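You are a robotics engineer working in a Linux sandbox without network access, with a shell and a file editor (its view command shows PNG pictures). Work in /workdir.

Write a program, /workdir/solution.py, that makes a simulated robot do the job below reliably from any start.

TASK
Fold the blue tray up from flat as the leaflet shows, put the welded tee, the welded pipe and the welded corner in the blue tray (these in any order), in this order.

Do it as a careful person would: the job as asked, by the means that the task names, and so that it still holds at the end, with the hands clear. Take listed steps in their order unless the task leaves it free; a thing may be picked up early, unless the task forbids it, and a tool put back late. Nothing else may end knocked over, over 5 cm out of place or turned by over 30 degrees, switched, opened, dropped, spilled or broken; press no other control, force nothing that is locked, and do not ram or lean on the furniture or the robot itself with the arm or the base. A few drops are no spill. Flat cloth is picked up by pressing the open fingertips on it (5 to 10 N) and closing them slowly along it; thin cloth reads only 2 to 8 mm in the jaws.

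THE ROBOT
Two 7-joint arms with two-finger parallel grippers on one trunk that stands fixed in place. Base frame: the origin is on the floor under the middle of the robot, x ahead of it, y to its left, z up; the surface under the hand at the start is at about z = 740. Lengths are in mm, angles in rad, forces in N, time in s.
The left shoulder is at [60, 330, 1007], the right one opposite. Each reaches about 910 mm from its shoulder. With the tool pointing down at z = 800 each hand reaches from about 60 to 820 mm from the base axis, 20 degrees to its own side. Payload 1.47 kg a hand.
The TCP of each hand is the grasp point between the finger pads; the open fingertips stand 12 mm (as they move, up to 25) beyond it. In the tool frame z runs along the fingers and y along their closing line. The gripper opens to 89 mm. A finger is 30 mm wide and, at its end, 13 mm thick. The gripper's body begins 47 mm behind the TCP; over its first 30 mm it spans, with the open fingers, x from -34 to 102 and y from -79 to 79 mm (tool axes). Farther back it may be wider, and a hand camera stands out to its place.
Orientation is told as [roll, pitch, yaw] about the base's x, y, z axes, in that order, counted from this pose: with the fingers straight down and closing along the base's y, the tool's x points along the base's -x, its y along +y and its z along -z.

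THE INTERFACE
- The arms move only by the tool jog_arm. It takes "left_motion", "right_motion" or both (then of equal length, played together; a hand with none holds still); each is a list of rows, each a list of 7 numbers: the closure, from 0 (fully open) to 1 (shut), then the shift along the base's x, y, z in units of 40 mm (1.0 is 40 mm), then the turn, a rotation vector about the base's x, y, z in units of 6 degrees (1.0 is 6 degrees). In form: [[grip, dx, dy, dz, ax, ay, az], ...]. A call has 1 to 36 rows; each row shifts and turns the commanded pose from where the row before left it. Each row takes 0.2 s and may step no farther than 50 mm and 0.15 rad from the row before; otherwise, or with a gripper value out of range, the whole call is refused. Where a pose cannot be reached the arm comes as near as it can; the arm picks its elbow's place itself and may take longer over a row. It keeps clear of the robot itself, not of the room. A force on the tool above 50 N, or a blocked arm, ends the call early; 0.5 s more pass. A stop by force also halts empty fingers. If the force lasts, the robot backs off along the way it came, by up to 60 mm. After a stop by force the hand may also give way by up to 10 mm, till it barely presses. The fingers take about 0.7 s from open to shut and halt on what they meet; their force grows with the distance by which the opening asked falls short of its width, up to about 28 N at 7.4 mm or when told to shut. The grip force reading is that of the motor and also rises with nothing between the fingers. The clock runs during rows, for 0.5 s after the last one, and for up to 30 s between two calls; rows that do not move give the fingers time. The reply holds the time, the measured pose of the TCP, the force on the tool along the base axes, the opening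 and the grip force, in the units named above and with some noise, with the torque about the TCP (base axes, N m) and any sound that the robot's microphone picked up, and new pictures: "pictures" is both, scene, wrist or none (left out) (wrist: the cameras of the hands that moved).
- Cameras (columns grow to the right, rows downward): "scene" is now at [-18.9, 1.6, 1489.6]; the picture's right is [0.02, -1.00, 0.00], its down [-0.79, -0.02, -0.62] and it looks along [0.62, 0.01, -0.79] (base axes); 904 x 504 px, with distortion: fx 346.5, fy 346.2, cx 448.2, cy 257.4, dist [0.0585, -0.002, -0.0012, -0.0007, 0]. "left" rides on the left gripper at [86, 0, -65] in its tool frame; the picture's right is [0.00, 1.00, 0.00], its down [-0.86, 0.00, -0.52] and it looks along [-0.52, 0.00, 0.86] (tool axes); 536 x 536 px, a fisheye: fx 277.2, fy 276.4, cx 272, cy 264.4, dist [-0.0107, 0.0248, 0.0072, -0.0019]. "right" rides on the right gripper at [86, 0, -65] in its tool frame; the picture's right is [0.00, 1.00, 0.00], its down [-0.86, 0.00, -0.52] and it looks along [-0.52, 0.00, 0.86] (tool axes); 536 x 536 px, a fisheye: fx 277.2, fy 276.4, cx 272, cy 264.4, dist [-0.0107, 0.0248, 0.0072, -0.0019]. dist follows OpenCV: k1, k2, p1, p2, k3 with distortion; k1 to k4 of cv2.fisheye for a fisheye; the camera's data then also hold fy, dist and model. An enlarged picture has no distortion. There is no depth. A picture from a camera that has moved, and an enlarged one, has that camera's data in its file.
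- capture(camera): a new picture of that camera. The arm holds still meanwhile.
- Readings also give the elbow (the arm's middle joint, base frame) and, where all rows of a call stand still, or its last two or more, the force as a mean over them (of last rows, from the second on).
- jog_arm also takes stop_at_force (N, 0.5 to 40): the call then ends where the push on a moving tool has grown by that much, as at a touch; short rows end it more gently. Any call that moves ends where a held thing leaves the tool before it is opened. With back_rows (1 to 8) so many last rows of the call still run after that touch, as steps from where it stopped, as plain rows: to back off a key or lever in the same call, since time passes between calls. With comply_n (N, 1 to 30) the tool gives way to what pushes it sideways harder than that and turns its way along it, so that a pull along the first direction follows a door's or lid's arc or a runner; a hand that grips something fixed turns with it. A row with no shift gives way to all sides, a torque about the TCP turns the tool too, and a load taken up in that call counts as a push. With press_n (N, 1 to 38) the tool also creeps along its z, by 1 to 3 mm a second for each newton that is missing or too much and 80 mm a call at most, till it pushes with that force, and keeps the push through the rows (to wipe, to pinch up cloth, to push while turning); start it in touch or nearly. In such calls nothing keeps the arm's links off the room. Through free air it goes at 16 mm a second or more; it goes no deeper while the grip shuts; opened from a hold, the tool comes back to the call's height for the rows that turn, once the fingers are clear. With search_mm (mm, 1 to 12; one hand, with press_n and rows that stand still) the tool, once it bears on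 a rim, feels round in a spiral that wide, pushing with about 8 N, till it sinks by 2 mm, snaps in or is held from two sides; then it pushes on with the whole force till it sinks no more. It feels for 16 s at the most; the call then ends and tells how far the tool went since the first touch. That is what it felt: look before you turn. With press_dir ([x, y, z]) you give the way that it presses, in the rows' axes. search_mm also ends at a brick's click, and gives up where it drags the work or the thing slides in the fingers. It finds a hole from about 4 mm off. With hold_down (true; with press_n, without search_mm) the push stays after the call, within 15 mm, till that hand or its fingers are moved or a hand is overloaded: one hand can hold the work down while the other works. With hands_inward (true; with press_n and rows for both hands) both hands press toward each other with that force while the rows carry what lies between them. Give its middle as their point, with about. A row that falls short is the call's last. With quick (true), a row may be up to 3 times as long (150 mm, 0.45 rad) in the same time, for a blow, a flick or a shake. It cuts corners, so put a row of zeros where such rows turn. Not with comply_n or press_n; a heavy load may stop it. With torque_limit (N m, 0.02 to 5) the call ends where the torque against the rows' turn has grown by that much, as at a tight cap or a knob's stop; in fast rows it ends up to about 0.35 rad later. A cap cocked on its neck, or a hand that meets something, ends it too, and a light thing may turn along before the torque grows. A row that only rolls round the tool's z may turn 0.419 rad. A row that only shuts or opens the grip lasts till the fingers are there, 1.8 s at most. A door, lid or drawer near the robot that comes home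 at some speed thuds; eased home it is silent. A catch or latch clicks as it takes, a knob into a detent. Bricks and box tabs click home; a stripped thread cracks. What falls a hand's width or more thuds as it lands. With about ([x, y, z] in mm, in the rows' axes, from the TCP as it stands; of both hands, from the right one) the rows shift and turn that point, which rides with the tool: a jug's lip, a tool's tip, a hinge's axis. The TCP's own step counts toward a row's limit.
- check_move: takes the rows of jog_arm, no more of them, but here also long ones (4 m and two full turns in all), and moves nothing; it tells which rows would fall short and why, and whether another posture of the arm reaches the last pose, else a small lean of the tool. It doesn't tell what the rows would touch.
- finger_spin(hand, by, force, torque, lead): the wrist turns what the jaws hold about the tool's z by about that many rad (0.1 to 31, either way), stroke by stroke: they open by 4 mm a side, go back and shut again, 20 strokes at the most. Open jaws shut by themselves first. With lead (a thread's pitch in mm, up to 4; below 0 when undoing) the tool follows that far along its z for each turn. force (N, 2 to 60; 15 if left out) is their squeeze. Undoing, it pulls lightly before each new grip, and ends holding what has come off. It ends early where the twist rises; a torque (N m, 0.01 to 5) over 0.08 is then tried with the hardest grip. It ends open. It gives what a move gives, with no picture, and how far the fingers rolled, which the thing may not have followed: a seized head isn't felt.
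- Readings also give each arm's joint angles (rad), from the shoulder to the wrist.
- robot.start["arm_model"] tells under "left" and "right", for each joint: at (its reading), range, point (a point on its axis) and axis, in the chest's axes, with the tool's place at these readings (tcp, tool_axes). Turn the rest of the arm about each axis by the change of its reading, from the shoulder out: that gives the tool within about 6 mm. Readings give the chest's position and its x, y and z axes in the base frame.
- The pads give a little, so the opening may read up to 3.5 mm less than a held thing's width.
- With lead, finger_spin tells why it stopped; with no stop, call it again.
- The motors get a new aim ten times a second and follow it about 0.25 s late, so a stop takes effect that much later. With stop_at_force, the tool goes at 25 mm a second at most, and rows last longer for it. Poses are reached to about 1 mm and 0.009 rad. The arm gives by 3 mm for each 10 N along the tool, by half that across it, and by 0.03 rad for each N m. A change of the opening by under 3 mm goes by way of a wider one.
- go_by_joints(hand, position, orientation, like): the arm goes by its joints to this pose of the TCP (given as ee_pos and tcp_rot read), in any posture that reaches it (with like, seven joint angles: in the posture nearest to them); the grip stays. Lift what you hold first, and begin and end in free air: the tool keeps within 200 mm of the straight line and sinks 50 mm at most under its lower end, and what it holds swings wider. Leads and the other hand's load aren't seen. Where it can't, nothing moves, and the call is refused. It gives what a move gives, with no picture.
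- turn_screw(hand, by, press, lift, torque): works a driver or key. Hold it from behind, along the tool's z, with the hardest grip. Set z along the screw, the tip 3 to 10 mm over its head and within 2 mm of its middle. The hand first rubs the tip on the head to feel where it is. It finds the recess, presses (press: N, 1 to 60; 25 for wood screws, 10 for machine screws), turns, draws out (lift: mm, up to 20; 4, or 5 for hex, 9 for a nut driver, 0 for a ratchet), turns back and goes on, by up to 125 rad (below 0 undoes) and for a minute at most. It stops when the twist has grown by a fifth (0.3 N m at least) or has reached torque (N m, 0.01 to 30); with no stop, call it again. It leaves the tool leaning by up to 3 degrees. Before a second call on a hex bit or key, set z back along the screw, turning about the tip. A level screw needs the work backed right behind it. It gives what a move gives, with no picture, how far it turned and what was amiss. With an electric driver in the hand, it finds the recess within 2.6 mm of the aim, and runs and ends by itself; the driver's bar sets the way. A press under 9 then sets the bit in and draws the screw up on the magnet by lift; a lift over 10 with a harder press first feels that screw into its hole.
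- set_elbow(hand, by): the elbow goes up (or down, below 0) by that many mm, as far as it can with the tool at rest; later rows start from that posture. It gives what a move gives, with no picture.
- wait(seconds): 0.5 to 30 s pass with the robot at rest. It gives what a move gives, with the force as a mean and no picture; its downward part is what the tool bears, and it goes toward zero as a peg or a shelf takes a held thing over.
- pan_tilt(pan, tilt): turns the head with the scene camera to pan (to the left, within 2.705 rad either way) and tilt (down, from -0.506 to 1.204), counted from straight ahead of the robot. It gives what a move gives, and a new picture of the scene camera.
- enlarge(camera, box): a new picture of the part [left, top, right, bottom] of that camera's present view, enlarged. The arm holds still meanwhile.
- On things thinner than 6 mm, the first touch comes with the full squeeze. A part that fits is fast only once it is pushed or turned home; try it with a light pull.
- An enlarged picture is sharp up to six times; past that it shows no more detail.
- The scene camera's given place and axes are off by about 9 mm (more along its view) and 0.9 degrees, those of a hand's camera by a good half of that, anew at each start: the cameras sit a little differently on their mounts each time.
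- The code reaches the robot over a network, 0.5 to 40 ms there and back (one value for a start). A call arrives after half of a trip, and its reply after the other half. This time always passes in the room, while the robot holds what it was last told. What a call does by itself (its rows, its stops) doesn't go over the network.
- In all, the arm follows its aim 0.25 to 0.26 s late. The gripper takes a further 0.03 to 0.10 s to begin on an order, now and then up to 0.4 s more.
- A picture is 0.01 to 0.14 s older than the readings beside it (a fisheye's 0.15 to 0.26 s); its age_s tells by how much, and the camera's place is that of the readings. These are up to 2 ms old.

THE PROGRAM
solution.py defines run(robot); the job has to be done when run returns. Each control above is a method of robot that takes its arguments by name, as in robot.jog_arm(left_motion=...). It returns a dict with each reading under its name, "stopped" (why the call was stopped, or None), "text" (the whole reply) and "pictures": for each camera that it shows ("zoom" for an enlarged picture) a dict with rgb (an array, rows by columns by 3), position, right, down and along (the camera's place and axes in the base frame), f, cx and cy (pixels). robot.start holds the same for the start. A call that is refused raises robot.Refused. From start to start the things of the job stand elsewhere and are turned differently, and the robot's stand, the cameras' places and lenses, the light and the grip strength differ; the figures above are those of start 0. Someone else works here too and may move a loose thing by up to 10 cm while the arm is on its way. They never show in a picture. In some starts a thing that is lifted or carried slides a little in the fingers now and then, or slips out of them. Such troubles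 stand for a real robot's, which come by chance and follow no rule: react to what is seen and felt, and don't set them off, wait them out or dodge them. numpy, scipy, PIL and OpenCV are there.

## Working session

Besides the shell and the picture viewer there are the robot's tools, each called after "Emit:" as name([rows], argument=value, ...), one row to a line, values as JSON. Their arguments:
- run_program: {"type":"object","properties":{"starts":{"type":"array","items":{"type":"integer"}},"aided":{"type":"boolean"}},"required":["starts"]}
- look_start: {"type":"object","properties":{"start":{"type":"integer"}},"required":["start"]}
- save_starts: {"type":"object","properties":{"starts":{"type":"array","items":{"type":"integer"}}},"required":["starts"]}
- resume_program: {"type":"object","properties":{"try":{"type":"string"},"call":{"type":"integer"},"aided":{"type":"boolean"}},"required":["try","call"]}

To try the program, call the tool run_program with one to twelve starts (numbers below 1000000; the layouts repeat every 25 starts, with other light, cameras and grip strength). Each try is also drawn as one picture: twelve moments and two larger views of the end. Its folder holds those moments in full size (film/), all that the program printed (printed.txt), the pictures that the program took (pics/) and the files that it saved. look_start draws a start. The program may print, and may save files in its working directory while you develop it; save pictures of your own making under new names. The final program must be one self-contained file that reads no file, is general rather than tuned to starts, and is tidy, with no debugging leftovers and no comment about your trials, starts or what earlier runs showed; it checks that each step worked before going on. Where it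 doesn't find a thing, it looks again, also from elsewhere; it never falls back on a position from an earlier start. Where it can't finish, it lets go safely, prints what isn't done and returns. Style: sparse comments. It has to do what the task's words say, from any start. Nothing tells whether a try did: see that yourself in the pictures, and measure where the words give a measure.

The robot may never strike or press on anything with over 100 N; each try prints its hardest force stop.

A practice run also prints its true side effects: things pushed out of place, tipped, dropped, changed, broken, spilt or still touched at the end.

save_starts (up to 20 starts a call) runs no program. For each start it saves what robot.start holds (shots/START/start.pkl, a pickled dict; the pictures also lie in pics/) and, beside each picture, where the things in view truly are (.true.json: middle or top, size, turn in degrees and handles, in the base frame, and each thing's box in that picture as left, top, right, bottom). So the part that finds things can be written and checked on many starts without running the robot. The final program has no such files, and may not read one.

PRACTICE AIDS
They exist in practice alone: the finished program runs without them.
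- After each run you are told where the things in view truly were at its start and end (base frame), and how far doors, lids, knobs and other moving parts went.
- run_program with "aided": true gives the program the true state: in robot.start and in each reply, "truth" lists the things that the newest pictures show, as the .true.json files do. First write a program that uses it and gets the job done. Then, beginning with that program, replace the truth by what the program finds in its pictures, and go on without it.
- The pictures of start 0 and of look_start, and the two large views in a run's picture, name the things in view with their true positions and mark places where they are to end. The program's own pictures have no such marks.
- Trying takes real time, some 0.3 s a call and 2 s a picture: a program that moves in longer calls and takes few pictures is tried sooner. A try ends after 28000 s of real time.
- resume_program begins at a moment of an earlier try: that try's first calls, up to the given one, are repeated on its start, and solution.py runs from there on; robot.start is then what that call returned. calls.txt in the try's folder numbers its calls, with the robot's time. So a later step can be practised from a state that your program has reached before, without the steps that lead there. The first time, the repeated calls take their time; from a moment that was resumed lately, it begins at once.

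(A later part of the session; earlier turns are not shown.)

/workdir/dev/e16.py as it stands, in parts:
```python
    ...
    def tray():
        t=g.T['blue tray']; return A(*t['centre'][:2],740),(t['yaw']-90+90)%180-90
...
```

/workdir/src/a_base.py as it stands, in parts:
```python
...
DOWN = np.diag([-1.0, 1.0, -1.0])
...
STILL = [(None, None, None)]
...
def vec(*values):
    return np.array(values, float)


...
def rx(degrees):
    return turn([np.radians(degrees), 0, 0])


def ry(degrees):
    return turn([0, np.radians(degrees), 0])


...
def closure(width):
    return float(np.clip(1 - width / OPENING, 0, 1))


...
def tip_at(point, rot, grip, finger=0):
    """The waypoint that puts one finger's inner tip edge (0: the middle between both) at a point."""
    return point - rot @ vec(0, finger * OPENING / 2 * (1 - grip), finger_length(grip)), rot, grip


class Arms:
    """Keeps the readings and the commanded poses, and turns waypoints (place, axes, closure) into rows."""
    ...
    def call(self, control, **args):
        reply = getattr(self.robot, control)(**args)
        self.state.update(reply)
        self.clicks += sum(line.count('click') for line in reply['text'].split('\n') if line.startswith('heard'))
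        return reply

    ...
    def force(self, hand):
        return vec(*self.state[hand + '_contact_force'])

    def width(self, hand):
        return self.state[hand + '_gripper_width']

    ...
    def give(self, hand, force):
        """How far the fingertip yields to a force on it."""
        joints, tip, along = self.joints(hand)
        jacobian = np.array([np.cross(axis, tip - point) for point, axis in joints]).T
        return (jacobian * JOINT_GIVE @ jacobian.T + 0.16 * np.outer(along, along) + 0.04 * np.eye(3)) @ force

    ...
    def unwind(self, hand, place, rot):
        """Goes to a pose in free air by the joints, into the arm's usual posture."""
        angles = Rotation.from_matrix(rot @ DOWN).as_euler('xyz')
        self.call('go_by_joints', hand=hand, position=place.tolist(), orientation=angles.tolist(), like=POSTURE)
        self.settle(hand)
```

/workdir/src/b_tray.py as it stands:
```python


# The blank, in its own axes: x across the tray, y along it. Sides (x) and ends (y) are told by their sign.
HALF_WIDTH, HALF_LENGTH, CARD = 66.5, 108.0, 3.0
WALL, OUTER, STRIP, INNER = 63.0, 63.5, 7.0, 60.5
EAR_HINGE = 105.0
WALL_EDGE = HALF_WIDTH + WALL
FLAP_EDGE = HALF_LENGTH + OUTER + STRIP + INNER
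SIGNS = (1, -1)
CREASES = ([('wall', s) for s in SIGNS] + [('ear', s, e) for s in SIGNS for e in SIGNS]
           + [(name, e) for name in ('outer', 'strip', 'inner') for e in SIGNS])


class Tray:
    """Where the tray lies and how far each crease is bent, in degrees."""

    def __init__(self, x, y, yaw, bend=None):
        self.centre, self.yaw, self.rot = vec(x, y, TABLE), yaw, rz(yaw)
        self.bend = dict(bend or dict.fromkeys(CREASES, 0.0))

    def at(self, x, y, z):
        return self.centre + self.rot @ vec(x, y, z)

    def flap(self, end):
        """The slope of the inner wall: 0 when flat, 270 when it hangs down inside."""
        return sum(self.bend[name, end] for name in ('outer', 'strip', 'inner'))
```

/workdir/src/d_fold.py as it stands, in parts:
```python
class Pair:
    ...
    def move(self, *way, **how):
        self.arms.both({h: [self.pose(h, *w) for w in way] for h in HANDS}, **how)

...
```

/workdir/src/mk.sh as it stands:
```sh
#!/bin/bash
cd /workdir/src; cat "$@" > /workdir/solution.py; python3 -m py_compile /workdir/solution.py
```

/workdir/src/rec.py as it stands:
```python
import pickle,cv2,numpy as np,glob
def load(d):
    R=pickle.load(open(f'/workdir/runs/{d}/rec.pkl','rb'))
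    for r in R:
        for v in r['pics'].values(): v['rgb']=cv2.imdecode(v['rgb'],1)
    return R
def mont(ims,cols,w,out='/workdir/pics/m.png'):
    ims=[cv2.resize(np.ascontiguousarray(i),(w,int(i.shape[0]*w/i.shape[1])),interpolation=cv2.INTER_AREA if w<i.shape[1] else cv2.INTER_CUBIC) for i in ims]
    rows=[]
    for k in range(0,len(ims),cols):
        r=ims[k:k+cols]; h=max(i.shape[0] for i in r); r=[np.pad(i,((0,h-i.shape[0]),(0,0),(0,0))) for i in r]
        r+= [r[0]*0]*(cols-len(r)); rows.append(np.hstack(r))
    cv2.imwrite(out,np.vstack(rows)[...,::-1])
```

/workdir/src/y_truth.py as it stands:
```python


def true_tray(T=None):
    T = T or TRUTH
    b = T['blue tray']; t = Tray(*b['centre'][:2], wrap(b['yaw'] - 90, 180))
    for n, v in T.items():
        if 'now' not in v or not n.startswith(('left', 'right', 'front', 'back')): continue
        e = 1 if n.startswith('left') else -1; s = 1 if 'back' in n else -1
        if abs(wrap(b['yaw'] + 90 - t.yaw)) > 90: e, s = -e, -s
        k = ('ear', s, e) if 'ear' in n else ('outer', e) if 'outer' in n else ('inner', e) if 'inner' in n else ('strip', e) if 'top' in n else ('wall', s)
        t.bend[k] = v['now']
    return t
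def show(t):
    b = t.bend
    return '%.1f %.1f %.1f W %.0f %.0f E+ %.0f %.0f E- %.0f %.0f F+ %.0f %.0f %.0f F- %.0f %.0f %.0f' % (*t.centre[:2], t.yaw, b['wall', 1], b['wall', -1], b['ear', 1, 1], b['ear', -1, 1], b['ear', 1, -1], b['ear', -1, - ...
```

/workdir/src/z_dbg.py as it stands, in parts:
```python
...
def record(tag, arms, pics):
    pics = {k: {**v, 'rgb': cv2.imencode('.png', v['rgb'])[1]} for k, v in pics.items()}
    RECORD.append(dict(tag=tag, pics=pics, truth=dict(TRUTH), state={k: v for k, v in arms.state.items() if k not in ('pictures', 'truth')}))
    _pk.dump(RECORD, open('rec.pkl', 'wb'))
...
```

```bash
cd /workdir; grep -v "^Traceback\|^  File\|^    [a-z~^ ]*[a-z~^]" runs/052_start6/printed.txt | cut -c1-130 | head -80
```

```text
left [-2.07, 1.17, 1.88, 2.11, -0.38, 1.52, -2.77]
right [-2.1, 1.09, 1.86, 2.12, -0.33, 1.5, -2.83]
10 start 503.0 42.0 0.0 W 0 0 E+ -1 -1 E- 0 -1 F+ 0 0 0 F- 0 0 -0
37 ears1 503.0 42.0 0.0 W 77 77 E+ 92 90 E- -1 -1 F+ 0 0 -0 F- -0 0 -0
64 ears2 502.0 42.0 0.0 W 78 77 E+ 92 90 E- 92 90 F+ -0 0 -0 F- 0 0 -0
89 flaps 502.0 43.0 0.0 W 78 77 E+ 91 90 E- 91 89 F+ 0 -0 14 F- -0 -0 13
111 tucked 501.0 42.0 0.0 W 84 82 E+ 91 90 E- 88 88 F+ 0 -0 14 F- 0 -0 13
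    120 z 45.6 [ 0.5 -0.8  0.7] w 10.2 0 -0 14 91 90 92 92 [501.  42.] 0.0
    123 z 63.2 [ 0.7  2.1 -0.2] w 9.4 9 11 48 91 90 92 92 [502.  41.] 0.0
    125 z 91.4 [1.4 2.3 2.4] w 54.7 90 16 51 91 90 92 92 [502.  41.] 0.0
    127 z 83.0 [0.1 1.4 2.2] w 49.5 90 30 59 91 90 92 92 [502.  41.] 0.0
    129 z 77.3 [0.6 0.1 3.2] w 45.9 90 38 64 91 90 92 92 [502.  41.] 0.0
    131 z 72.2 [-0.3  0.3  3.7] w 42.2 90 40 78 91 90 92 92 [502.  41.] 0.0
    133 z 67.3 [ 0.1 -1.4  2.4] w 35.7 90 40 95 91 90 92 92 [502.  41.] 0.0
    135 z 63.3 [ 0.3 -0.9  1.4] w 29.3 90 40 110 91 90 92 92 [502.  41.] 0.0
    137 z 57.5 [ 1.2 -2.   1.2] w 22.6 90 39 122 91 90 92 92 [502.  41.] 0.0
    139 z 53.9 [ 0.  -3.   3.8] w 16.4 90 40 128 90 90 92 92 [502.  41.] 0.0
    141 z 45.9 [-0.4  2.3  7.6] w 9.9 90 56 122 90 90 92 91 [502.  41.] 0.0
    143 z 44.9 [-1.2  3.8 10.5] w 9.2 90 58 121 90 90 92 91 [502.  41.] 0.0
    145 z 44.4 [-4.4  3.4 15.3] w 9.2 90 60 120 90 90 92 91 [502.  41.] 0.0
    147 z 44.4 [-4.5  3.5 20.5] w 9.2 90 60 119 90 90 92 91 [502.  41.] 0.0
    149 z 43.9 [-6.3  5.3 26.4] w 9.9 90 61 118 90 90 92 91 [502.  41.] 0.0
    151 z 42.9 [-6.6  5.4 30.7] w 9.9 90 67 113 90 90 92 91 [502.  41.] 0.0
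    153 z 42.6 [-6.8  6.8 34.5] w 9.9 90 68 112 90 90 92 91 [502.  41.] 0.0
    155 z 42.1 [-9.4  6.9 38.7] w 9.9 90 68 112 90 90 92 91 [502.  41.] 0.0
    157 z 41.7 [-10.4   7.6  46.8] w 9.9 90 69 111 90 90 92 91 [502.  41.] 0.0
    159 z 41.6 [-7.6  7.3 44.8] w 9.9 90 70 110 90 90 92 91 [502.  41.] 0.0
    161 z 41.9 [1.5 1.3 0.9] w 17.6 90 66 110 90 90 92 91 [502.  41.] 0.0
    163 z 44.6 [ 0.2 -0.1  1.2] w 44.5 90 59 99 90 90 92 91 [502.  41.] 0.0
    165 z 164.3 [ 0.1 -0.7  0.7] w 44.5 90 53 94 90 90 92 92 [502.  41.] 0.0
  > 169 left hand out of reach, approached as far as the arm can: row 3 (row 3: joint 1, 7 at its end (1 is at the shoulder); shor
rest out of reach
177 roll1 502.0 41.0 0.0 W 84 82 E+ 90 90 E- 90 90 F+ 52 40 72 F- 1 -0 13
    182 z 44.9 [ 0.1 -0.7  0.7] w 10.3 0 -0 13 90 90 86 85 [502.  41.] 0.0
    185 z 66.2 [ 0.1 -1.6 -0.1] w 9.5 8 12 46 90 90 86 86 [502.  42.] 0.0
    187 z 93.3 [ 1.5 -1.5  1.8] w 54.7 90 16 47 90 90 87 86 [502.  42.] 0.0
    189 z 85.7 [ 0.3 -2.1  4. ] w 49.6 90 30 54 90 90 87 86 [502.  42.] 0.0
    191 z 79.1 [ 0.9 -1.5  2.7] w 45.7 90 46 53 90 90 87 86 [502.  42.] 0.0
    193 z 73.6 [ 0.3 -0.5  3. ] w 42.2 90 60 56 90 90 87 86 [502.  42.] 0.0
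    195 z 69.2 [0.6 1.9 2.2] w 36.4 86 78 54 89 89 87 86 [502.  43.] 0.0
    197 z 65.2 [-0.7  1.9  2. ] w 28.9 88 80 68 89 89 87 86 [502.  43.] 0.0
   !! hand gap 6 at 197
    199 z 59.6 [0.  2.8 1.7] w 22.5 89 86 77 90 90 87 86 [502.  43.] 0.0
   !! hand gap 6 at 199
    201 z 58.2 [-2.4  2.8  8.7] w 18.3 89 87 79 90 90 87 86 [502.  43.] 0.0
   !! hand gap 4 at 201
    203 z 56.8 [-9.9 -0.8 23.4] w 17.1 89 81 87 90 90 87 86 [502.  43.] 0.0
   !! hand gap 6 at 203
    205 z 56.8 [-10.9  -1.1  29.1] w 17.1 89 81 87 90 90 87 86 [502.  43.] 0.0
   !! hand gap 8 at 205
    207 z 56.7 [-13.8  -2.9  35.4] w 17.1 90 80 88 90 90 87 86 [502.  43.] 0.0
   !! hand gap 9 at 207
    209 z 52.6 [-10.3  -4.7  32.5] w 12.5 90 70 106 90 90 88 87 [502.  43.] 0.0
   !! hand gap 10 at 209
   STOP 210 stopped in row 1 (right hand): the force on the tool passed its limit at 50 N (the readings are from after the stop); 
  > 210 heard: click, click
TROUBLE stopped in row 1 (right hand): the force on the tool passed its limit at 50 N (the readings are from after the stop); the 
   !! hand gap 1 at 210
    WATCH.append(h); f(*a); WATCH.clear()
<run_path>.Trouble: stopped in row 1 (right hand): the force on the tool passed its limit at 50 N (the readings are from after the

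During handling of the above exception, another exception occurred:

RuntimeError: hands would meet
```

```bash
cd /workdir/src
cat > x_click.py <<'EOF'
def run(robot):
    a = Arms(robot); hand = 'left'; end = 1
    a.call('capture', camera='scene'); tray = true_tray(); tray = Tray(501, 42, 1.0) if 0 else tray
    def pose(u, z, width, lean, twist=35, push=0, lift=0):
        rot = tray.rot @ rx(-end * lean) @ ry(-twist) @ DOWN
        place, _, grip = tip_at(tray.at(-2, end * (HALF_LENGTH + u), z), rot, closure(width), -end)
        return place - rot @ vec(15, 0, 0) - a.give(hand, tray.rot @ vec(0, end * push, lift)), rot, grip
    def pinch(z, w, u=-3.5): return pose(u - w/2, z, w, 0)
    def log(tag):
        a.call('capture', camera=hand); b = true_tray(); k = [b.bend[n, end] for n in ('outer', 'strip', 'inner')]
        print(tag, 'z %.1f' % (a.pose(hand)[0][2]-740), a.force(hand), 'w', a.width(hand), a.state[hand+'_grasp_force'], k, '%.1f' % sum(k), b.bend['ear', 1, end], b.bend['ear', -1, end], b.centre[:2])
    a.move(hand, pinch(22, 11), *STILL*2, step=2); log('11')
    a.move(hand, pinch(21, 0), *STILL*4, step=2); log('shut')
    for z in np.arange(18, -16, -3):
        a.move(hand, pinch(z, 0, -2), *STILL*2, step=2); log(z)
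        if a.force(hand)[2] > 38 or a.clicks: break
    a.move(hand, (None, None, closure(7)), *STILL*4); log('w7')
    a.move(hand, (None, None, closure(0)), *STILL*4); log('w0')
EOF
./mk.sh a_base.py b_tray.py d_fold.py z_dbg.py y_truth.py x_click.py; sed -n 258,264p ../runs/052_start6/calls.txt; head -3 ../runs/052_start6/calls.txt; wc -l ../runs/052_start6/calls.txt
```

```text
258 509.6 s capture
259 510.9 s jog_arm
260 511.0 s capture
261 514.7 s jog_arm
262 514.7 s capture
263 516.1 s jog_arm
264 516.1 s capture
1 3.6 s go_by_joints
2 4.5 s jog_arm
3 11.1 s go_by_joints
331 ../runs/052_start6/calls.txt
```

Emit:
resume_program(try="052_start6", call=260, aided=true)

```text
start 6: the program ran to its end; ended at 527 s after 23 calls; force stops 1, the hardest at 50 N; side effects: tray right front ear is still touched; tray right back ear is still touched; tray left side is still touched; tray left roll is still touched; tray left inner is still touched; picture: runs/053_start6/film.png
truly, at the start (base frame, mm): blue tray middle [556.0, 55.0, 741.0], turned -80.0 degrees; welded tee middle [615.0, 410.0, 758.0], turned -4.0 degrees; blue tray inside top [559.0, 56.0, 743.0], turned -80.0 degrees; welded pipe middle [709.0, -259.0, 760.0], turned -1.0 degrees; welded corner middle [825.0, -222.0, 758.0], turned 88.0 degrees; blue tray left outer wall middle [532.0, 193.0, 741.0], turned to 0.0 degrees (shut 90.0, open 0.0); blue tray left wall top middle [526.0, 227.0, 741.0], turned to 0.0 degrees (shut 90.0, open 0.0); blue tray left inner wall middle [520.0, 261.0, 741.0], turned to 0.0 degrees (shut 90.0, open 0.0); blue tray left front ear middle [437.0, 171.0, 741.0], turned to 0.0 degrees (shut 90.0, open 0.0); blue tray left back ear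 middle [628.0, 204.0, 741.0], turned to 0.0 degrees (shut 90.0, open 0.0); blue tray front wall middle [459.0, 38.0, 741.0], turned to 0.0 degrees (shut 90.0, open 0.0); long apron middle [654.0, -701.0, 767.0], turned 0.0 degrees; blue tray back wall middle [652.0, 72.0, 741.0], turned to 0.0 degrees (shut 90.0, open 0.0); long apron middle [654.0, -747.0, 767.0], turned 0.0 degrees; long rib middle [654.0, -793.0, 767.0], turned 0.0 degrees; long rib middle [654.0, -839.0, 767.0], turned 0.0 degrees
truly, at the end (base frame, mm): blue tray middle [507.0, 42.0, 742.0], turned -92.0 degrees; welded tee middle [615.0, 410.0, 758.0], turned -4.0 degrees; blue tray inside top [511.0, 41.0, 743.0], turned -92.0 degrees; welded pipe middle [709.0, -259.0, 760.0], turned -1.0 degrees; welded corner middle [825.0, -222.0, 758.0], turned 88.0 degrees; blue tray left inner wall middle [511.0, 143.0, 777.0], turned to 118.2 degrees (shut 90.0, open 0.0); blue tray left outer wall middle [511.0, 150.0, 773.0], turned to 90.4 degrees (shut 90.0, open 0.0); blue tray left wall top middle [511.0, 146.0, 806.0], turned to 61.5 degrees (shut 90.0, open 0.0); blue tray left front ear middle [475.0, 148.0, 771.0], turned to 89.9 degrees (shut 90.0, open 0.0); blue tray left back ear middle [547.0, 145.0, 771.0], turned to 89.9 degrees (shut 90.0, open 0.0); blue tray right front ear middle [467.0, -64.0, 771.0], turned to 86.4 degrees (shut 90.0, open 0.0); blue tray right back ear middle [539.0, -63.0, 771.0], turned to 92.2 degrees (shut 90.0, open 0.0); blue tray right outer wall middle [501.0, -98.0, 742.0], turned to 0.7 degrees (shut 90.0, open 0.0); blue tray right wall top middle [500.0, -133.0, 742.0], turned to -0.3 degrees (shut 90.0, open 0.0); blue tray right inner wall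 middle [499.0, -167.0, 749.0], turned to 12.9 degrees (shut 90.0, open 0.0); blue tray front wall middle [441.0, 44.0, 773.0], turned to 91.4 degrees (shut 90.0, open 0.0)
truly, parts that move: blue tray left outer wall turns from 90 (shut) to 0 (open) degrees: 0 at the start, -0.1 to 90.5 on the way, 90.4 at the end; blue tray left wall top turns from 90 (shut) to 0 (open) degrees: 0 at the start, -0.4 to 61.7 on the way, 61.5 at the end; blue tray left inner wall turns from 90 (shut) to 0 (open) degrees: 0 at the start, 0 to 124.6 on the way, 118.2 at the end; blue tray left front ear turns from 90 (shut) to 0 (open) degrees: 0 at the start, -1.2 to 151.5 on the way, 89.9 at the end; blue tray left back ear turns from 90 (shut) to 0 (open) degrees: 0 at the start, -1.1 to 154.6 on the way, 89.9 at the end; blue tray front wall turns from 90 (shut) to 0 (open) degrees: 0 at the start, 0 to 92.1 on the way, 91.4 at the end; blue tray back wall turns from 90 (shut) to 0 (open) degrees: 0 at the start, 0 to 92.1 on the way, 92.1 at the end; blue tray right inner wall turns from 90 (shut) to 0 (open) degrees: -0 at the start, -0 to 34.8 on the way, 12.9 at the end
11 z 51.6 [-2.1 -3.7  2.3] w 13.0 5.5 [90.5, 49.4, 124.6] 264.5 90.1 90.1 [506.  41.]
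shut z 50.7 [-3.   0.   5.8] w 9.1 24.8 [90.5, 56.4, 122.9] 269.8 90.0 90.0 [507.  41.]
18 z 50.5 [-4.3 -0.6 10.6] w 9.1 24.7 [90.4, 58.0, 121.4] 269.8 89.9 89.9 [507.  41.]
15 z 50.3 [-7.8  1.2 18.7] w 9.1 24.8 [90.4, 58.8, 120.7] 269.9 89.9 89.9 [507.  41.]
12 z 50.1 [-8.1  1.2 23.7] w 9.1 24.7 [90.4, 59.5, 120.0] 269.9 90.0 90.0 [507.  41.]
9 z 49.9 [-10.7   2.2  29.1] w 9.7 24.6 [90.4, 60.1, 119.5] 270.0 90.0 90.0 [507.  41.]
6 z 46.9 [-8.7  1.7 29.3] w 9.7 24.7 [90.4, 60.5, 119.1] 270.0 90.0 90.0 [507.  41.]
3 z 45.3 [-10.    1.9  31.7] w 9.7 24.5 [90.4, 61.0, 118.7] 270.1 89.9 89.9 [507.  41.]
0 z 44.9 [-11.8   3.5  38.3] w 9.7 24.5 [90.3, 61.7, 118.0] 270.0 89.9 89.9 [507.  41.]
w7 z 45.1 [-0.1 -0.1  0.5] w 9.5 6.7 [90.4, 61.5, 118.1] 270.0 89.9 89.9 [507.  42.]
w0 z 45.1 [0.9 1.  0.3] w 9.5 24.8 [90.4, 61.5, 118.2] 270.1 89.9 89.9 [507.  42.]
```

```bash
cd /workdir; grep -n -B1 -A1 heard runs/035_start7/printed.txt | cut -c1-120; grep -i "stop\|force" runs/053_start6/calls.txt | head; cd src; python3 -c "
from rec import *
R=load('051_start6')
for r in R: print(r['tag'],[(k,v['rgb'].shape[:2],round(v['f'])) for k,v in r['pics'].items()],end='; ')
r=[r for r in R if r['tag']=='carried'][0]; q=[r for r in R if r['tag']=='tucked'][0]
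mont([r['pics'][k]['rgb'] for k in ('scene','left','right')]+[q['pics'][k]['rgb'] for k in ('scene','left','right')],3,620)
"
```

```text
7-3 z 42.2 [-8.1  5.4 32.4] w 10.3 13.7 LIW=108 LWT=72 509 58 -90/0
8:  > heard: click, click
9-4 z 41.0 [-7.1  6.7 34. ] w 10.3 14.2 LIW=100 LWT=80 509 58 -90/0
rest [('scene', (504, 904), 408), ('left', (536, 536), 277), ('right', (536, 536), 277)]; start [('scene', (506, 904), 1437), ('left', (536, 536), 622), ('right', (536, 536), 546)]; cal left [('left', (536, 536), 277)]; cal left [('left', (536, 536), 277)]; cal right [('right', (536, 536), 277)]; cal right [('right', (536, 536), 277)]; carried [('scene', (506, 904), 1402), ('left', (536, 536), 535), ('right', (536, 536), 588)]; prised [('scene', (506, 904), 1402), ('left', (536, 536), 535), ('right', (536, 536), 592)]; wall [('scene', (506, 904), 1402), ('left', (536, 536), 535), ('right', (536, 536), 592)]; wall [('scene', (506, 904), 1407), ('left', (536, 536), 542), ('right', (536, 536), 580)]; ears [('scene', (506, 904), 1407), ('left', (536, 536), 544), ('right', (536, 536), 582)]; ears [('scene', (506, 904), 1402), ('left', (536, 536), 541), ('right', (536, 536), 582)]; flaps [('scene', (506, 904), 1402), ('left', (536, 536), 544), ('right', (536, 536), 582)]; tucked [('scene', (506, 904), 1402), ('left', (536, 536), 546), ('right', (536, 536), 578)]; 
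```

View /workdir/pics/m.png

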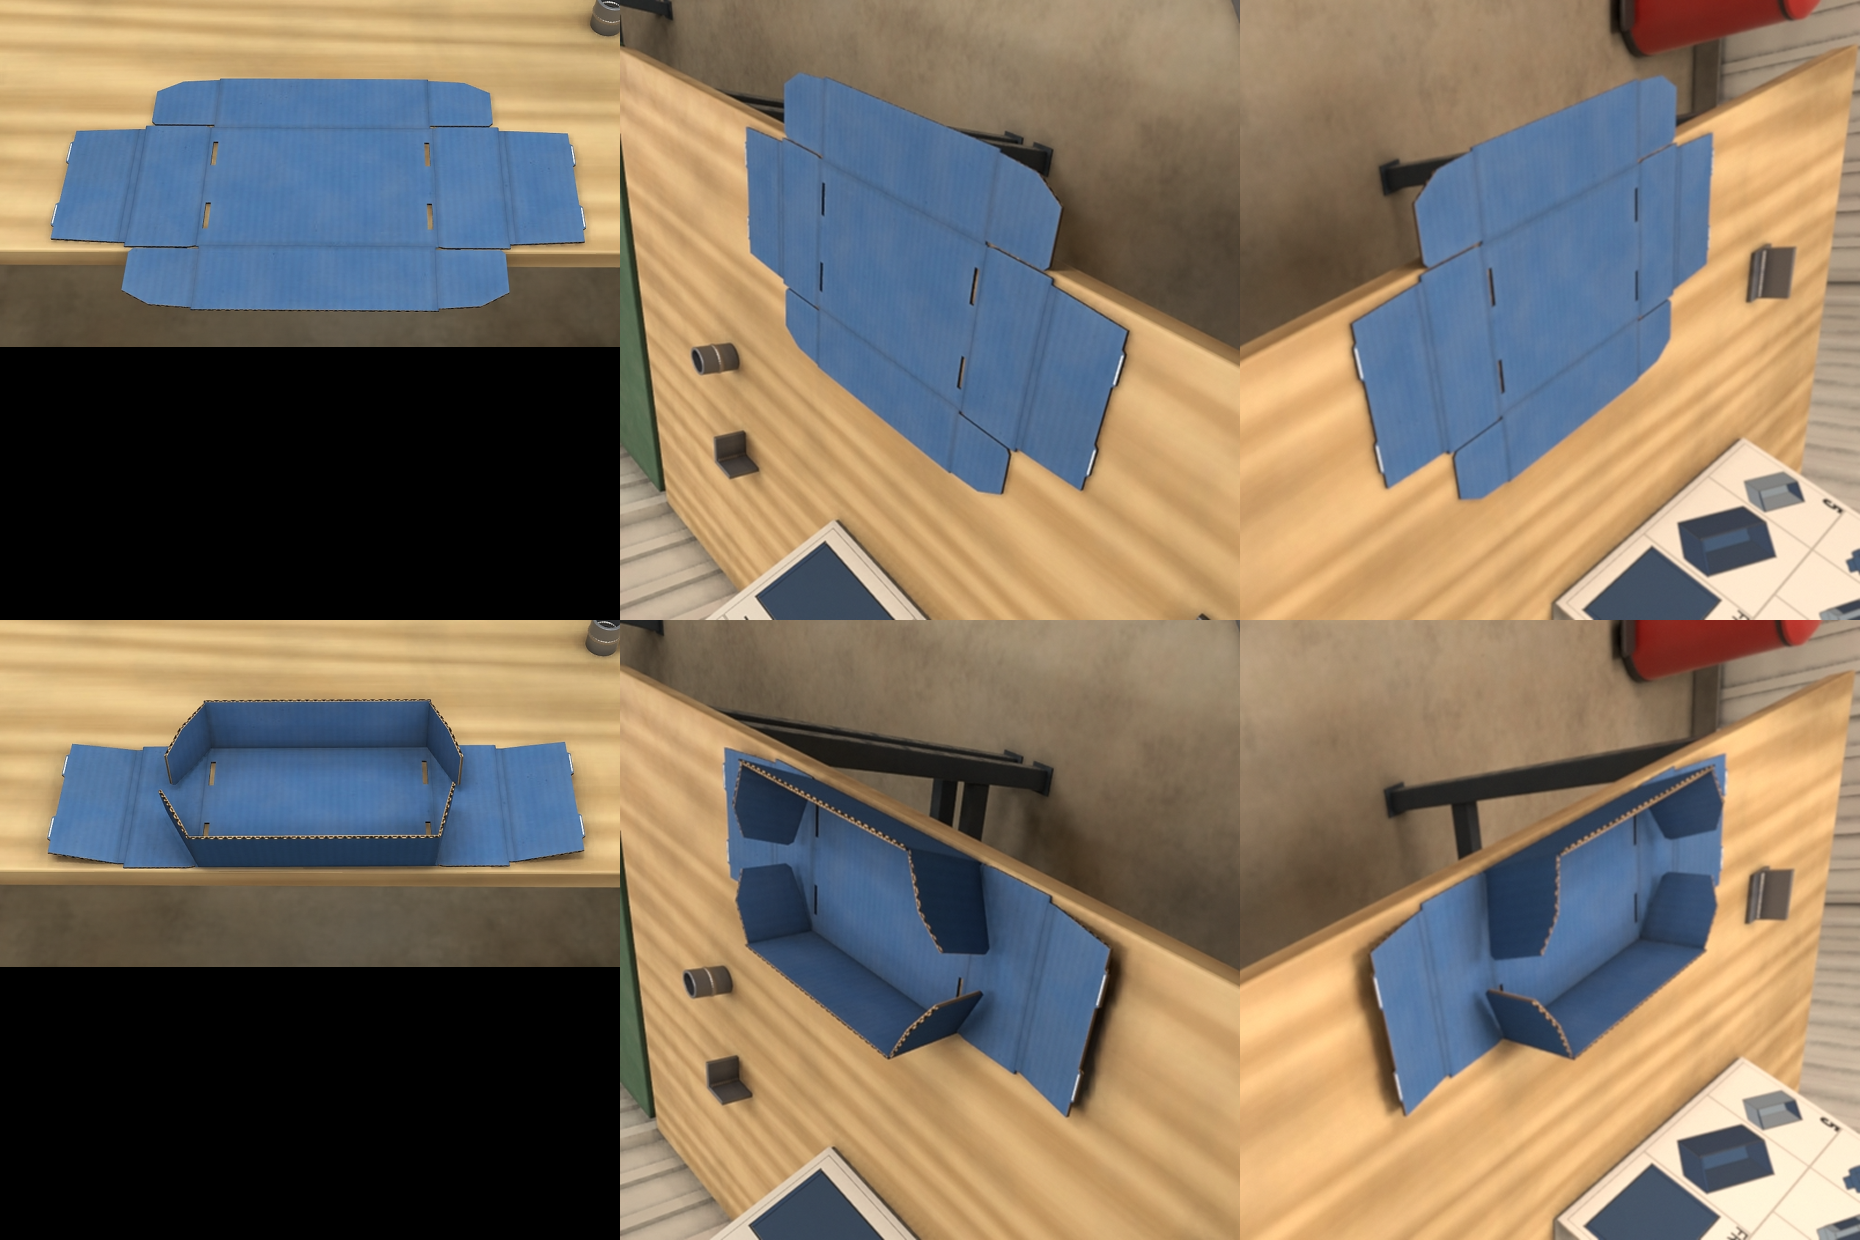

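```bash
cd /workdir/src
cat > x_close.py <<'EOF'
def run(robot):
    a = Arms(robot); t = true_tray(); h = 'left'
    a.unwind('right', vec(400, -450, 1000), DOWN)
    R = t.rot @ ry(31.2) @ DOWN
    for tag, x, y, z, half in (('slot', 35, 103, 170, 45), ('tab', 35, 238, 170, 45), ('ear', 90, 140, 230, 90), ('flap', 40, 190, 250, 100)):
        a.move(h, (t.at(x, y, z+3) - R@vec(86, 0, -65), R, 0), *STILL*3)
        record(tag, a, a.call('enlarge', camera=h, box=[272-half, 264-half, 272+half, 264+half])['pictures'])
EOF
./mk.sh a_base.py b_tray.py d_fold.py z_dbg.py y_truth.py x_close.py
```

```text
(no output)
```

Emit:
run_program(starts=[7], aided=true)

```text
start 7: the program crashed; ended at 8 s after 3 calls; force stops 0; side effects: none; picture: runs/054_start7/film.png
truly, at the start (base frame, mm): blue tray middle [565.0, 71.0, 741.0], turned -92.0 degrees; welded tee middle [566.0, 444.0, 758.0], turned -146.0 degrees; blue tray inside top [569.0, 71.0, 743.0], turned -92.0 degrees; welded pipe middle [515.0, -297.0, 760.0], turned 98.0 degrees; welded corner middle [431.0, -246.0, 758.0], turned -140.0 degrees; blue tray right front ear middle [463.0, -60.0, 741.0], turned to 0.0 degrees (shut 90.0, open 0.0); blue tray right inner wall middle [556.0, -138.0, 741.0], turned to 0.0 degrees (shut 90.0, open 0.0); blue tray right wall top middle [558.0, -103.0, 741.0], turned to 0.0 degrees (shut 90.0, open 0.0); blue tray left front ear middle [474.0, 210.0, 741.0], turned to 0.0 degrees (shut 90.0, open 0.0); blue tray right outer wall middle [559.0, -69.0, 741.0], turned to 0.0 degrees (shut 90.0, open 0.0); blue tray front wall middle [467.0, 75.0, 741.0], turned to 0.0 degrees (shut 90.0, open 0.0); blue tray left outer wall middle [570.0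, 211.0, 741.0], turned to 0.0 degrees (shut 90.0, open 0.0); blue tray left wall top middle [572.0, 246.0, 741.0], turned to 0.0 degrees (shut 90.0, open 0.0); blue tray left inner wall middle [573.0, 280.0, 741.0], turned to 0.0 degrees (shut 90.0, open 0.0); blue tray right back ear middle [656.0, -67.0, 741.0], turned to 0.0 degrees (shut 90.0, open 0.0); blue tray left back ear middle [667.0, 202.0, 741.0], turned to 0.0 degrees (shut 90.0, open 0.0)
truly, at the end (base frame, mm): blue tray middle [565.0, 71.0, 741.0], turned -92.0 degrees; welded tee middle [566.0, 444.0, 758.0], turned -146.0 degrees; blue tray inside top [569.0, 71.0, 743.0], turned -92.0 degrees; welded pipe middle [515.0, -297.0, 760.0], turned 98.0 degrees; welded corner middle [431.0, -246.0, 758.0], turned -140.0 degrees; blue tray left back ear middle [667.0, 202.0, 741.0], turned to 0.0 degrees (shut 90.0, open 0.0); blue tray left outer wall middle [570.0, 211.0, 741.0], turned to 0.0 degrees (shut 90.0, open 0.0); blue tray left wall top middle [572.0, 246.0, 741.0], turned to 0.0 degrees (shut 90.0, open 0.0); blue tray back wall middle [663.0, 67.0, 741.0], turned to 0.0 degrees (shut 90.0, open 0.0); blue tray left inner wall middle [573.0, 280.0, 741.0], turned to 0.0 degrees (shut 90.0, open 0.0); blue tray left front ear middle [474.0, 210.0, 741.0], turned to 0.0 degrees (shut 90.0, open 0.0); blue tray front wall middle [467.0, 75.0, 741.0], turned to 0.0 degrees (shut 90.0, open 0.0); blue tray right back ear middle [656.0, -67.0, 741.0], turned to 0.0 degrees (shut 90.0, open 0.0); blue tray right outer wall middle [559.0, -69.0, 741.0], turned to 0.0 degrees (shut 90.0, open 0.0); blue tray right wall top middle [558.0, -103.0, 741.0], turned to 0.0 degrees (shut 90.0, open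 0.0); blue tray right front ear middle [463.0, -60.0, 741.0], turned to 0.0 degrees (shut 90.0, open 0.0)
truly, parts that move: blue tray right front ear turns from 90 (shut) to 0 (open) degrees: 0 at the start, 0 to 0 on the way, 0 at the end; blue tray right inner wall turns from 90 (shut) to 0 (open) degrees: 0 at the start, 0 to 0 on the way, 0 at the end; blue tray right wall top turns from 90 (shut) to 0 (open) degrees: 0 at the start, 0 to 0 on the way, 0 at the end; blue tray left front ear turns from 90 (shut) to 0 (open) degrees: 0 at the start, 0 to 0 on the way, 0 at the end; blue tray right outer wall turns from 90 (shut) to 0 (open) degrees: 0 at the start, 0 to 0 on the way, 0 at the end; blue tray front wall turns from 90 (shut) to 0 (open) degrees: 0 at the start, 0 to 0 on the way, 0 at the end; blue tray left outer wall turns from 90 (shut) to 0 (open) degrees: 0 at the start, 0 to 0 on the way, 0 at the end; blue tray left wall top turns from 90 (shut) to 0 (open) degrees: 0 at the start, 0 to 0 on the way, 0 at the end
  > 3 left hand out of reach, approached as far as the arm can: row 9 (row 9: the arm is stretched; short by 19.0 mm and 0.035 rad)
Traceback (most recent call last):
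  File "solution.py", line 529, in run
    a.move(h, (t.at(x, y, z+3) - R@vec(86, 0, -65), R, 0), *STILL*3)
    ~~~~~~^^^^^^^^^^^^^^^^^^^^^^^^^^^^^^^^^^^^^^^^^^^^^^^^^^^^^^^^^^
  File "solution.py", line 153, in move
    return self.both({hand: way}, **how)
           ~~~~~~~~~^^^^^^^^^^^^^^^^^^^^
  File "solution.py", line 506, in _both2
    return _both(s,ways,step,swing,**kw)
  File "solution.py", line 146, in both
    raise Trouble(stopped)
<run_path>.Trouble: out of reach
```

```bash
cd /workdir/src; sed -i 's/R = t.rot @ ry(31.2) @ DOWN/R = t.rot @ rz(90) @ ry(31.2) @ DOWN/; s/35, 103, 170/-35, 103, 170/; s/35, 238, 170/-35, 238, 170/; s/, 90, 140, 230/, -90, 140, 230/; s/, 40, 190, 250/, -40, 190, 250/' x_close.py; ./mk.sh a_base.py b_tray.py d_fold.py z_dbg.py y_truth.py x_close.py
```

```text
(no output)
```

Emit:
run_program(starts=[7], aided=true)

```text
start 7: the program ran to its end; ended at 15 s after 10 calls; force stops 0; side effects: none; picture: runs/055_start7/film.png
truly, at the start (base frame, mm): blue tray middle [565.0, 71.0, 741.0], turned -92.0 degrees; welded tee middle [566.0, 444.0, 758.0], turned -146.0 degrees; blue tray inside top [569.0, 71.0, 743.0], turned -92.0 degrees; welded pipe middle [515.0, -297.0, 760.0], turned 98.0 degrees; welded corner middle [431.0, -246.0, 758.0], turned -140.0 degrees; blue tray right front ear middle [463.0, -60.0, 741.0], turned to 0.0 degrees (shut 90.0, open 0.0); blue tray right inner wall middle [556.0, -138.0, 741.0], turned to 0.0 degrees (shut 90.0, open 0.0); blue tray right wall top middle [558.0, -103.0, 741.0], turned to 0.0 degrees (shut 90.0, open 0.0); blue tray left front ear middle [474.0, 210.0, 741.0], turned to 0.0 degrees (shut 90.0, open 0.0); blue tray right outer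 wall middle [559.0, -69.0, 741.0], turned to 0.0 degrees (shut 90.0, open 0.0); blue tray front wall middle [467.0, 75.0, 741.0], turned to 0.0 degrees (shut 90.0, open 0.0); blue tray left outer wall middle [570.0, 211.0, 741.0], turned to 0.0 degrees (shut 90.0, open 0.0); blue tray left wall top middle [572.0, 246.0, 741.0], turned to 0.0 degrees (shut 90.0, open 0.0); blue tray left inner wall middle [573.0, 280.0, 741.0], turned to 0.0 degrees (shut 90.0, open 0.0); blue tray right back ear middle [656.0, -67.0, 741.0], turned to 0.0 degrees (shut 90.0, open 0.0); blue tray left back ear middle [667.0, 202.0, 741.0], turned to 0.0 degrees (shut 90.0, open 0.0)
truly, at the end (base frame, mm): blue tray middle [565.0, 71.0, 741.0], turned -92.0 degrees; welded tee middle [566.0, 444.0, 758.0], turned -146.0 degrees; blue tray inside top [569.0, 71.0, 743.0], turned -92.0 degrees; welded pipe middle [515.0, -297.0, 760.0], turned 98.0 degrees; welded corner middle [431.0, -246.0, 758.0], turned -140.0 degrees; blue tray left inner wall middle [573.0, 280.0, 741.0], turned to 0.0 degrees (shut 90.0, open 0.0); blue tray left wall top middle [572.0, 246.0, 741.0], turned to 0.0 degrees (shut 90.0, open 0.0); blue tray left outer wall middle [570.0, 211.0, 741.0], turned to 0.0 degrees (shut 90.0, open 0.0); blue tray left front ear middle [474.0, 210.0, 741.0], turned to 0.0 degrees (shut 90.0, open 0.0); blue tray left back ear middle [667.0, 202.0, 741.0], turned to 0.0 degrees (shut 90.0, open 0.0); blue tray front wall middle [467.0, 75.0, 741.0], turned to 0.0 degrees (shut 90.0, open 0.0); blue tray back wall middle [663.0, 67.0, 741.0], turned to 0.0 degrees (shut 90.0, open 0.0); long apron middle [554.0, -701.0, 767.0], turned 0.0 degrees; blue tray right front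 ear middle [463.0, -60.0, 741.0], turned to 0.0 degrees (shut 90.0, open 0.0); blue tray right outer wall middle [559.0, -69.0, 741.0], turned to 0.0 degrees (shut 90.0, open 0.0); long apron middle [554.0, -747.0, 767.0], turned 0.0 degrees
truly, parts that move: blue tray right front ear turns from 90 (shut) to 0 (open) degrees: 0 at the start, 0 to 0 on the way, 0 at the end; blue tray right inner wall turns from 90 (shut) to 0 (open) degrees: 0 at the start, 0 to 0 on the way, 0 at the end; blue tray right wall top turns from 90 (shut) to 0 (open) degrees: 0 at the start, 0 to 0 on the way, 0 at the end; blue tray left front ear turns from 90 (shut) to 0 (open) degrees: 0 at the start, 0 to 0 on the way, 0 at the end; blue tray right outer wall turns from 90 (shut) to 0 (open) degrees: 0 at the start, 0 to 0 on the way, 0 at the end; blue tray front wall turns from 90 (shut) to 0 (open) degrees: 0 at the start, 0 to 0 on the way, 0 at the end; blue tray left outer wall turns from 90 (shut) to 0 (open) degrees: 0 at the start, 0 to 0 on the way, 0 at the end; blue tray left wall top turns from 90 (shut) to 0 (open) degrees: 0 at the start, 0 to 0 on the way, 0 at the end
```

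```bash
cd /workdir/src; cat > ortho.py <<'EOF'
from rec import *
exec(open('a_base.py').read()); exec(open('b_tray.py').read())
R=load('055_start7'); t=Tray(565,71,-2); ims=[]
for r,(x,y,h) in zip(R,((-35,103,20),(-35,238,20),(-95,135,50),(-40,195,60))):
    c=r['pics']['zoom']; n=800; g=np.linspace(-h,h,n)
    X,Y=np.meshgrid(x+g,y-g); P=t.centre+np.c_[X.ravel(),Y.ravel(),np.full(X.size,3.)]@t.rot.T
    Q=(P-c['position'])@np.array([c['right'],c['down'],c['along']]).T
    uv=(Q[:,:2]/Q[:,2:]*c['f']+(c['cx'],c['cy'])).astype('f4').reshape(n,n,2)
    im=cv2.remap(c['rgb'],uv[...,0],uv[...,1],cv2.INTER_CUBIC); st=5 if h<30 else 10
    for v in range(-300,300,st):
        u=int((v-x+h)/2/h*n); cv2.line(im,(u,0),(u,14),(255,0,0)); cv2.putText(im,str(v),(u-12,26),0,.4,(255,255,255))
        u=int((y+h-v)/2/h*n); cv2.line(im,(0,u),(14,u),(255,0,0)); cv2.putText(im,str(v),(16,u+4),0,.4,(255,255,255))
    ims.append(im)
mont(ims,2,800)
EOF
python3 ortho.py
```

```text
(no output)
```

View /workdir/pics/m.png

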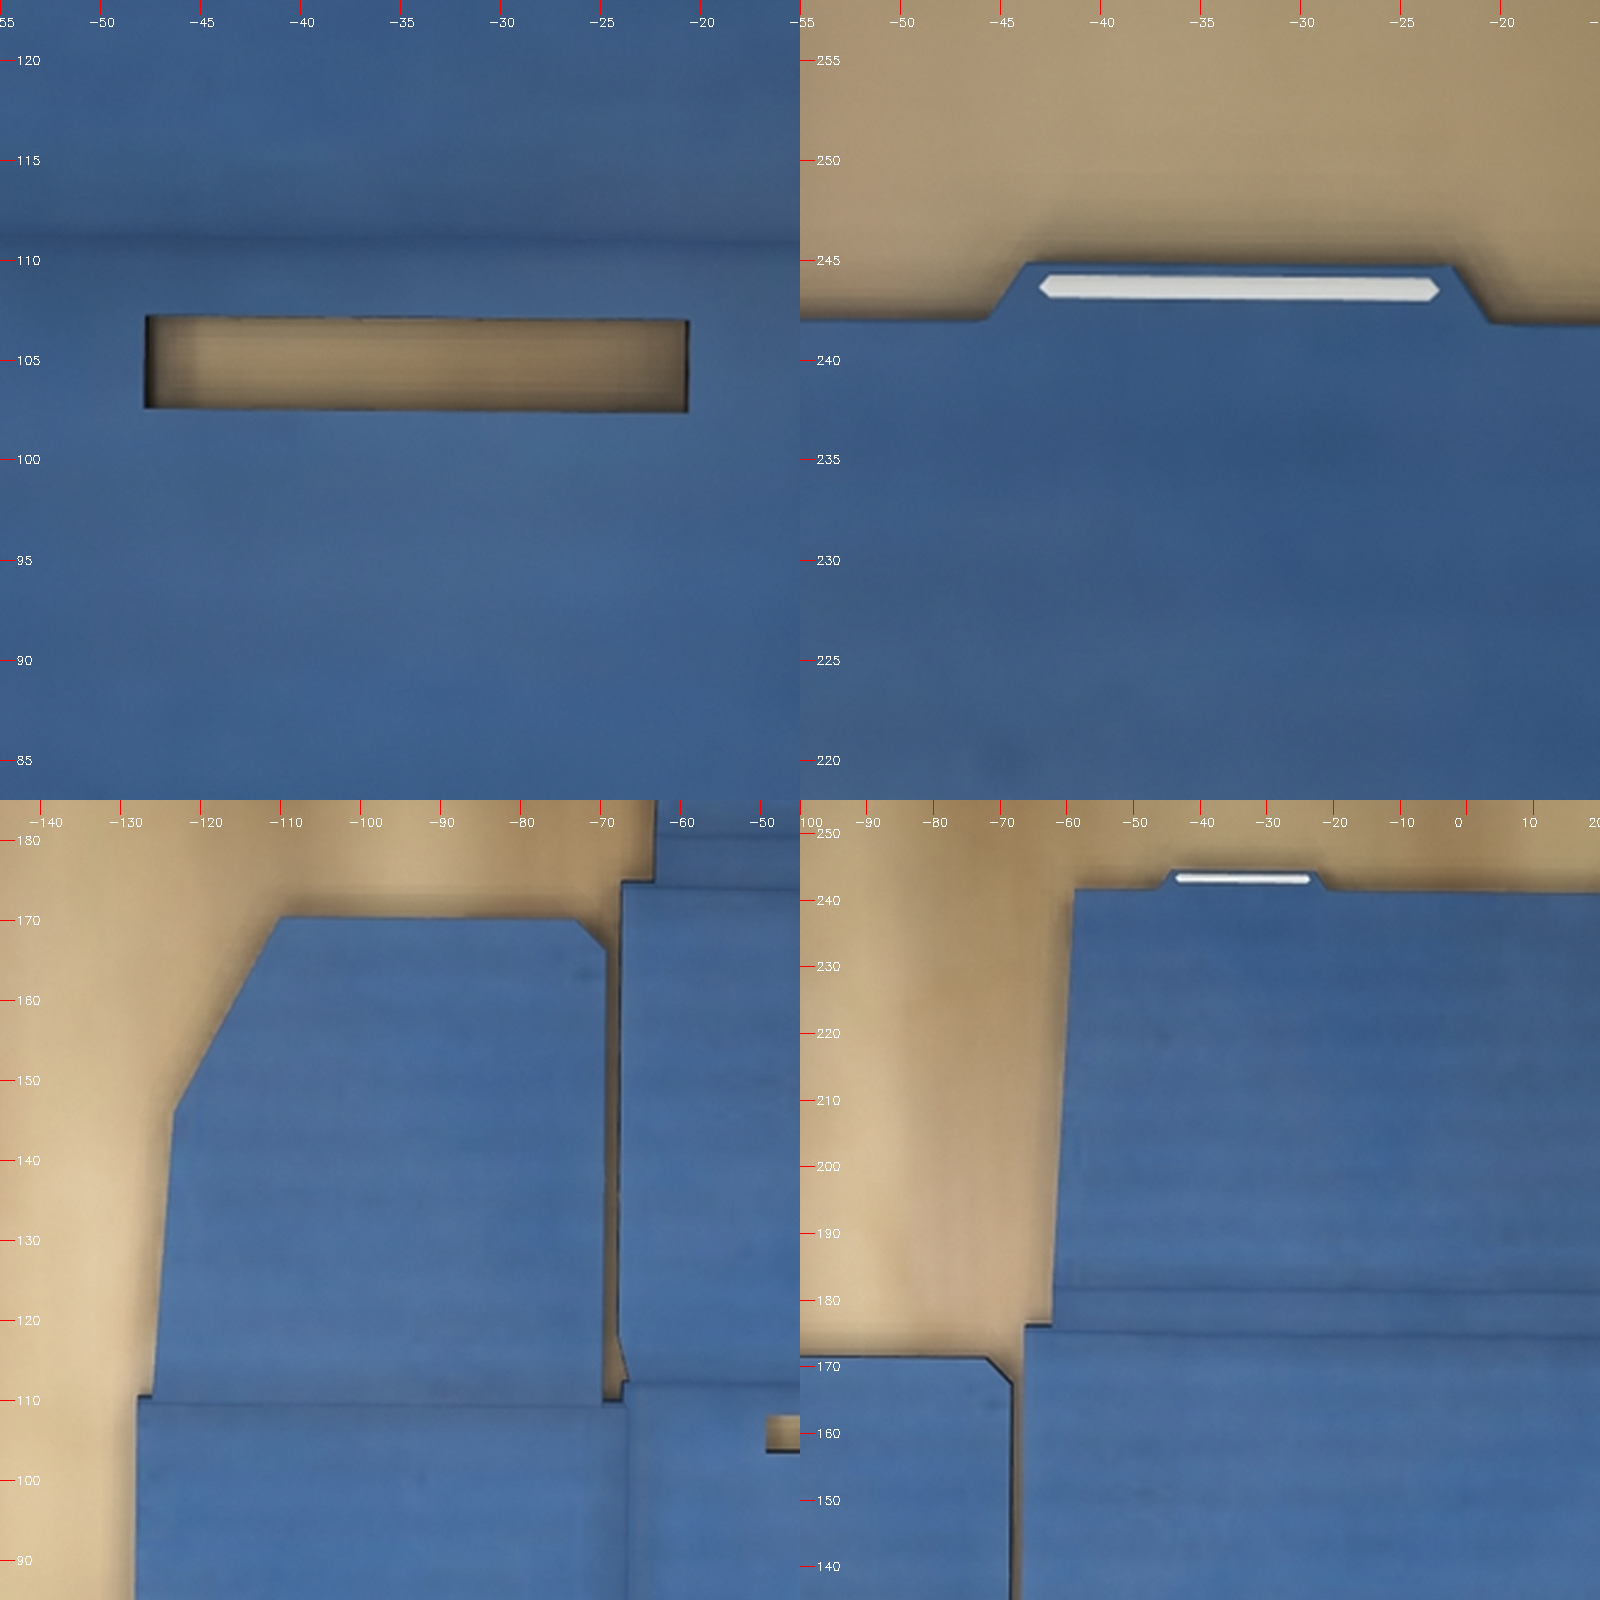

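```bash
cd /workdir; python3 - <<'EOF'
import numpy as np
a=[l.split() for l in open('runs/052_start6/calls.txt')]; b=[l.split() for l in open('runs/053_start6/calls.txt')]
d=np.diff([float(y[1])-float(x[1]) for x,y in zip(a[:260],b[:260])])
print([(i+2,round(v,1),a[i+1][3]) for i,v in enumerate(d) if abs(v)>.15])
print(b[258:266]); 
EOF
head -c 600 runs/053_start6/printed.txt; ls runs/053_start6/pics | head -30 | tr '\n' ' '; python3 -c "
import json,glob
for d in ('052','053'):
  for f in sorted(glob.glob('/workdir/runs/%s_start6/pics/*true.json'%d))[:0]: print(f)
"
```

```text
[(143, np.float64(-0.2), 'jog_arm'), (150, np.float64(0.2), 'jog_arm'), (176, np.float64(-0.2), 'jog_arm'), (177, np.float64(-0.7), 'jog_arm'), (178, np.float64(-0.8), 'go_by_joints'), (190, np.float64(0.3), 'jog_arm'), (202, np.float64(-0.2), 'jog_arm'), (233, np.float64(0.2), 'jog_arm'), (253, np.float64(0.6), 'jog_arm')]
[['259', '510.1', 's', 'jog_arm'], ['260', '510.1', 's', 'capture'], ['261', '510.1', 's', 'capture'], ['262', '511.7', 's', 'jog_arm'], ['263', '511.7', 's', 'capture'], ['264', '513.2', 's', 'jog_arm'], ['265', '513.2', 's', 'capture'], ['266', '514.6', 's', 'jog_arm']]
11 z 51.6 [-2.1 -3.7  2.3] w 13.0 5.5 [90.5, 49.4, 124.6] 264.5 90.1 90.1 [506.  41.]
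shut z 50.7 [-3.   0.   5.8] w 9.1 24.8 [90.5, 56.4, 122.9] 269.8 90.0 90.0 [507.  41.]
18 z 50.5 [-4.3 -0.6 10.6] w 9.1 24.7 [90.4, 58.0, 121.4] 269.8 89.9 89.9 [507.  41.]
15 z 50.3 [-7.8  1.2 18.7] w 9.1 24.8 [90.4, 58.8, 120.7] 269.9 89.9 89.9 [507.  41.]
12 z 50.1 [-8.1  1.2 23.7] w 9.1 24.7 [90.4, 59.5, 120.0] 269.9 90.0 90.0 [507.  41.]
9 z 49.9 [-10.7   2.2  29.1] w 9.7 24.6 [90.4, 60.1, 119.5] 270.0 90.0 90.0 [507.  41.]
6 z 46.9 [-8.7  1.7 29.3] w 9.7 24.7 [90.4, 60.5, 119.1] 270.0 90.0 90.0 [507.  301_left.json 301_left.png 302_scene.json 302_scene.png 304_left.json 304_left.png 306_left.json 306_left.png 308_left.json 308_left.png 310_left.json 310_left.png 312_left.json 312_left.png 314_left.json 314_left.png 316_left.json 316_left.png 318_left.json 318_left.png 320_left.json 320_left.png 322_left.json 322_left.png 324_left.json 324_left.png 
```

```bash
cd /workdir/src; python3 -c "
from rec import *
import glob
fs=sorted(glob.glob('/workdir/runs/052_start6/film/*.png')); print(fs[-4:], cv2.imread(fs[-1]).shape)
im=cv2.imread('/workdir/runs/052_start6/film.png')[...,::-1]
R=load('051_start6'); r=R[0]['pics']['scene']['rgb']
a=cv2.imread('/workdir/runs/051_start6/film/03_71s.png')[...,::-1]
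mont([im[640:960,100:540],cv2.imread(fs[-1])[...,::-1][130:330,250:600]],2,800)
"
```

```text
['/workdir/runs/052_start6/film/08_324s.png', '/workdir/runs/052_start6/film/09_410s.png', '/workdir/runs/052_start6/film/10_508s.png', '/workdir/runs/052_start6/film/11_596s.png'] (400, 640, 3)
```

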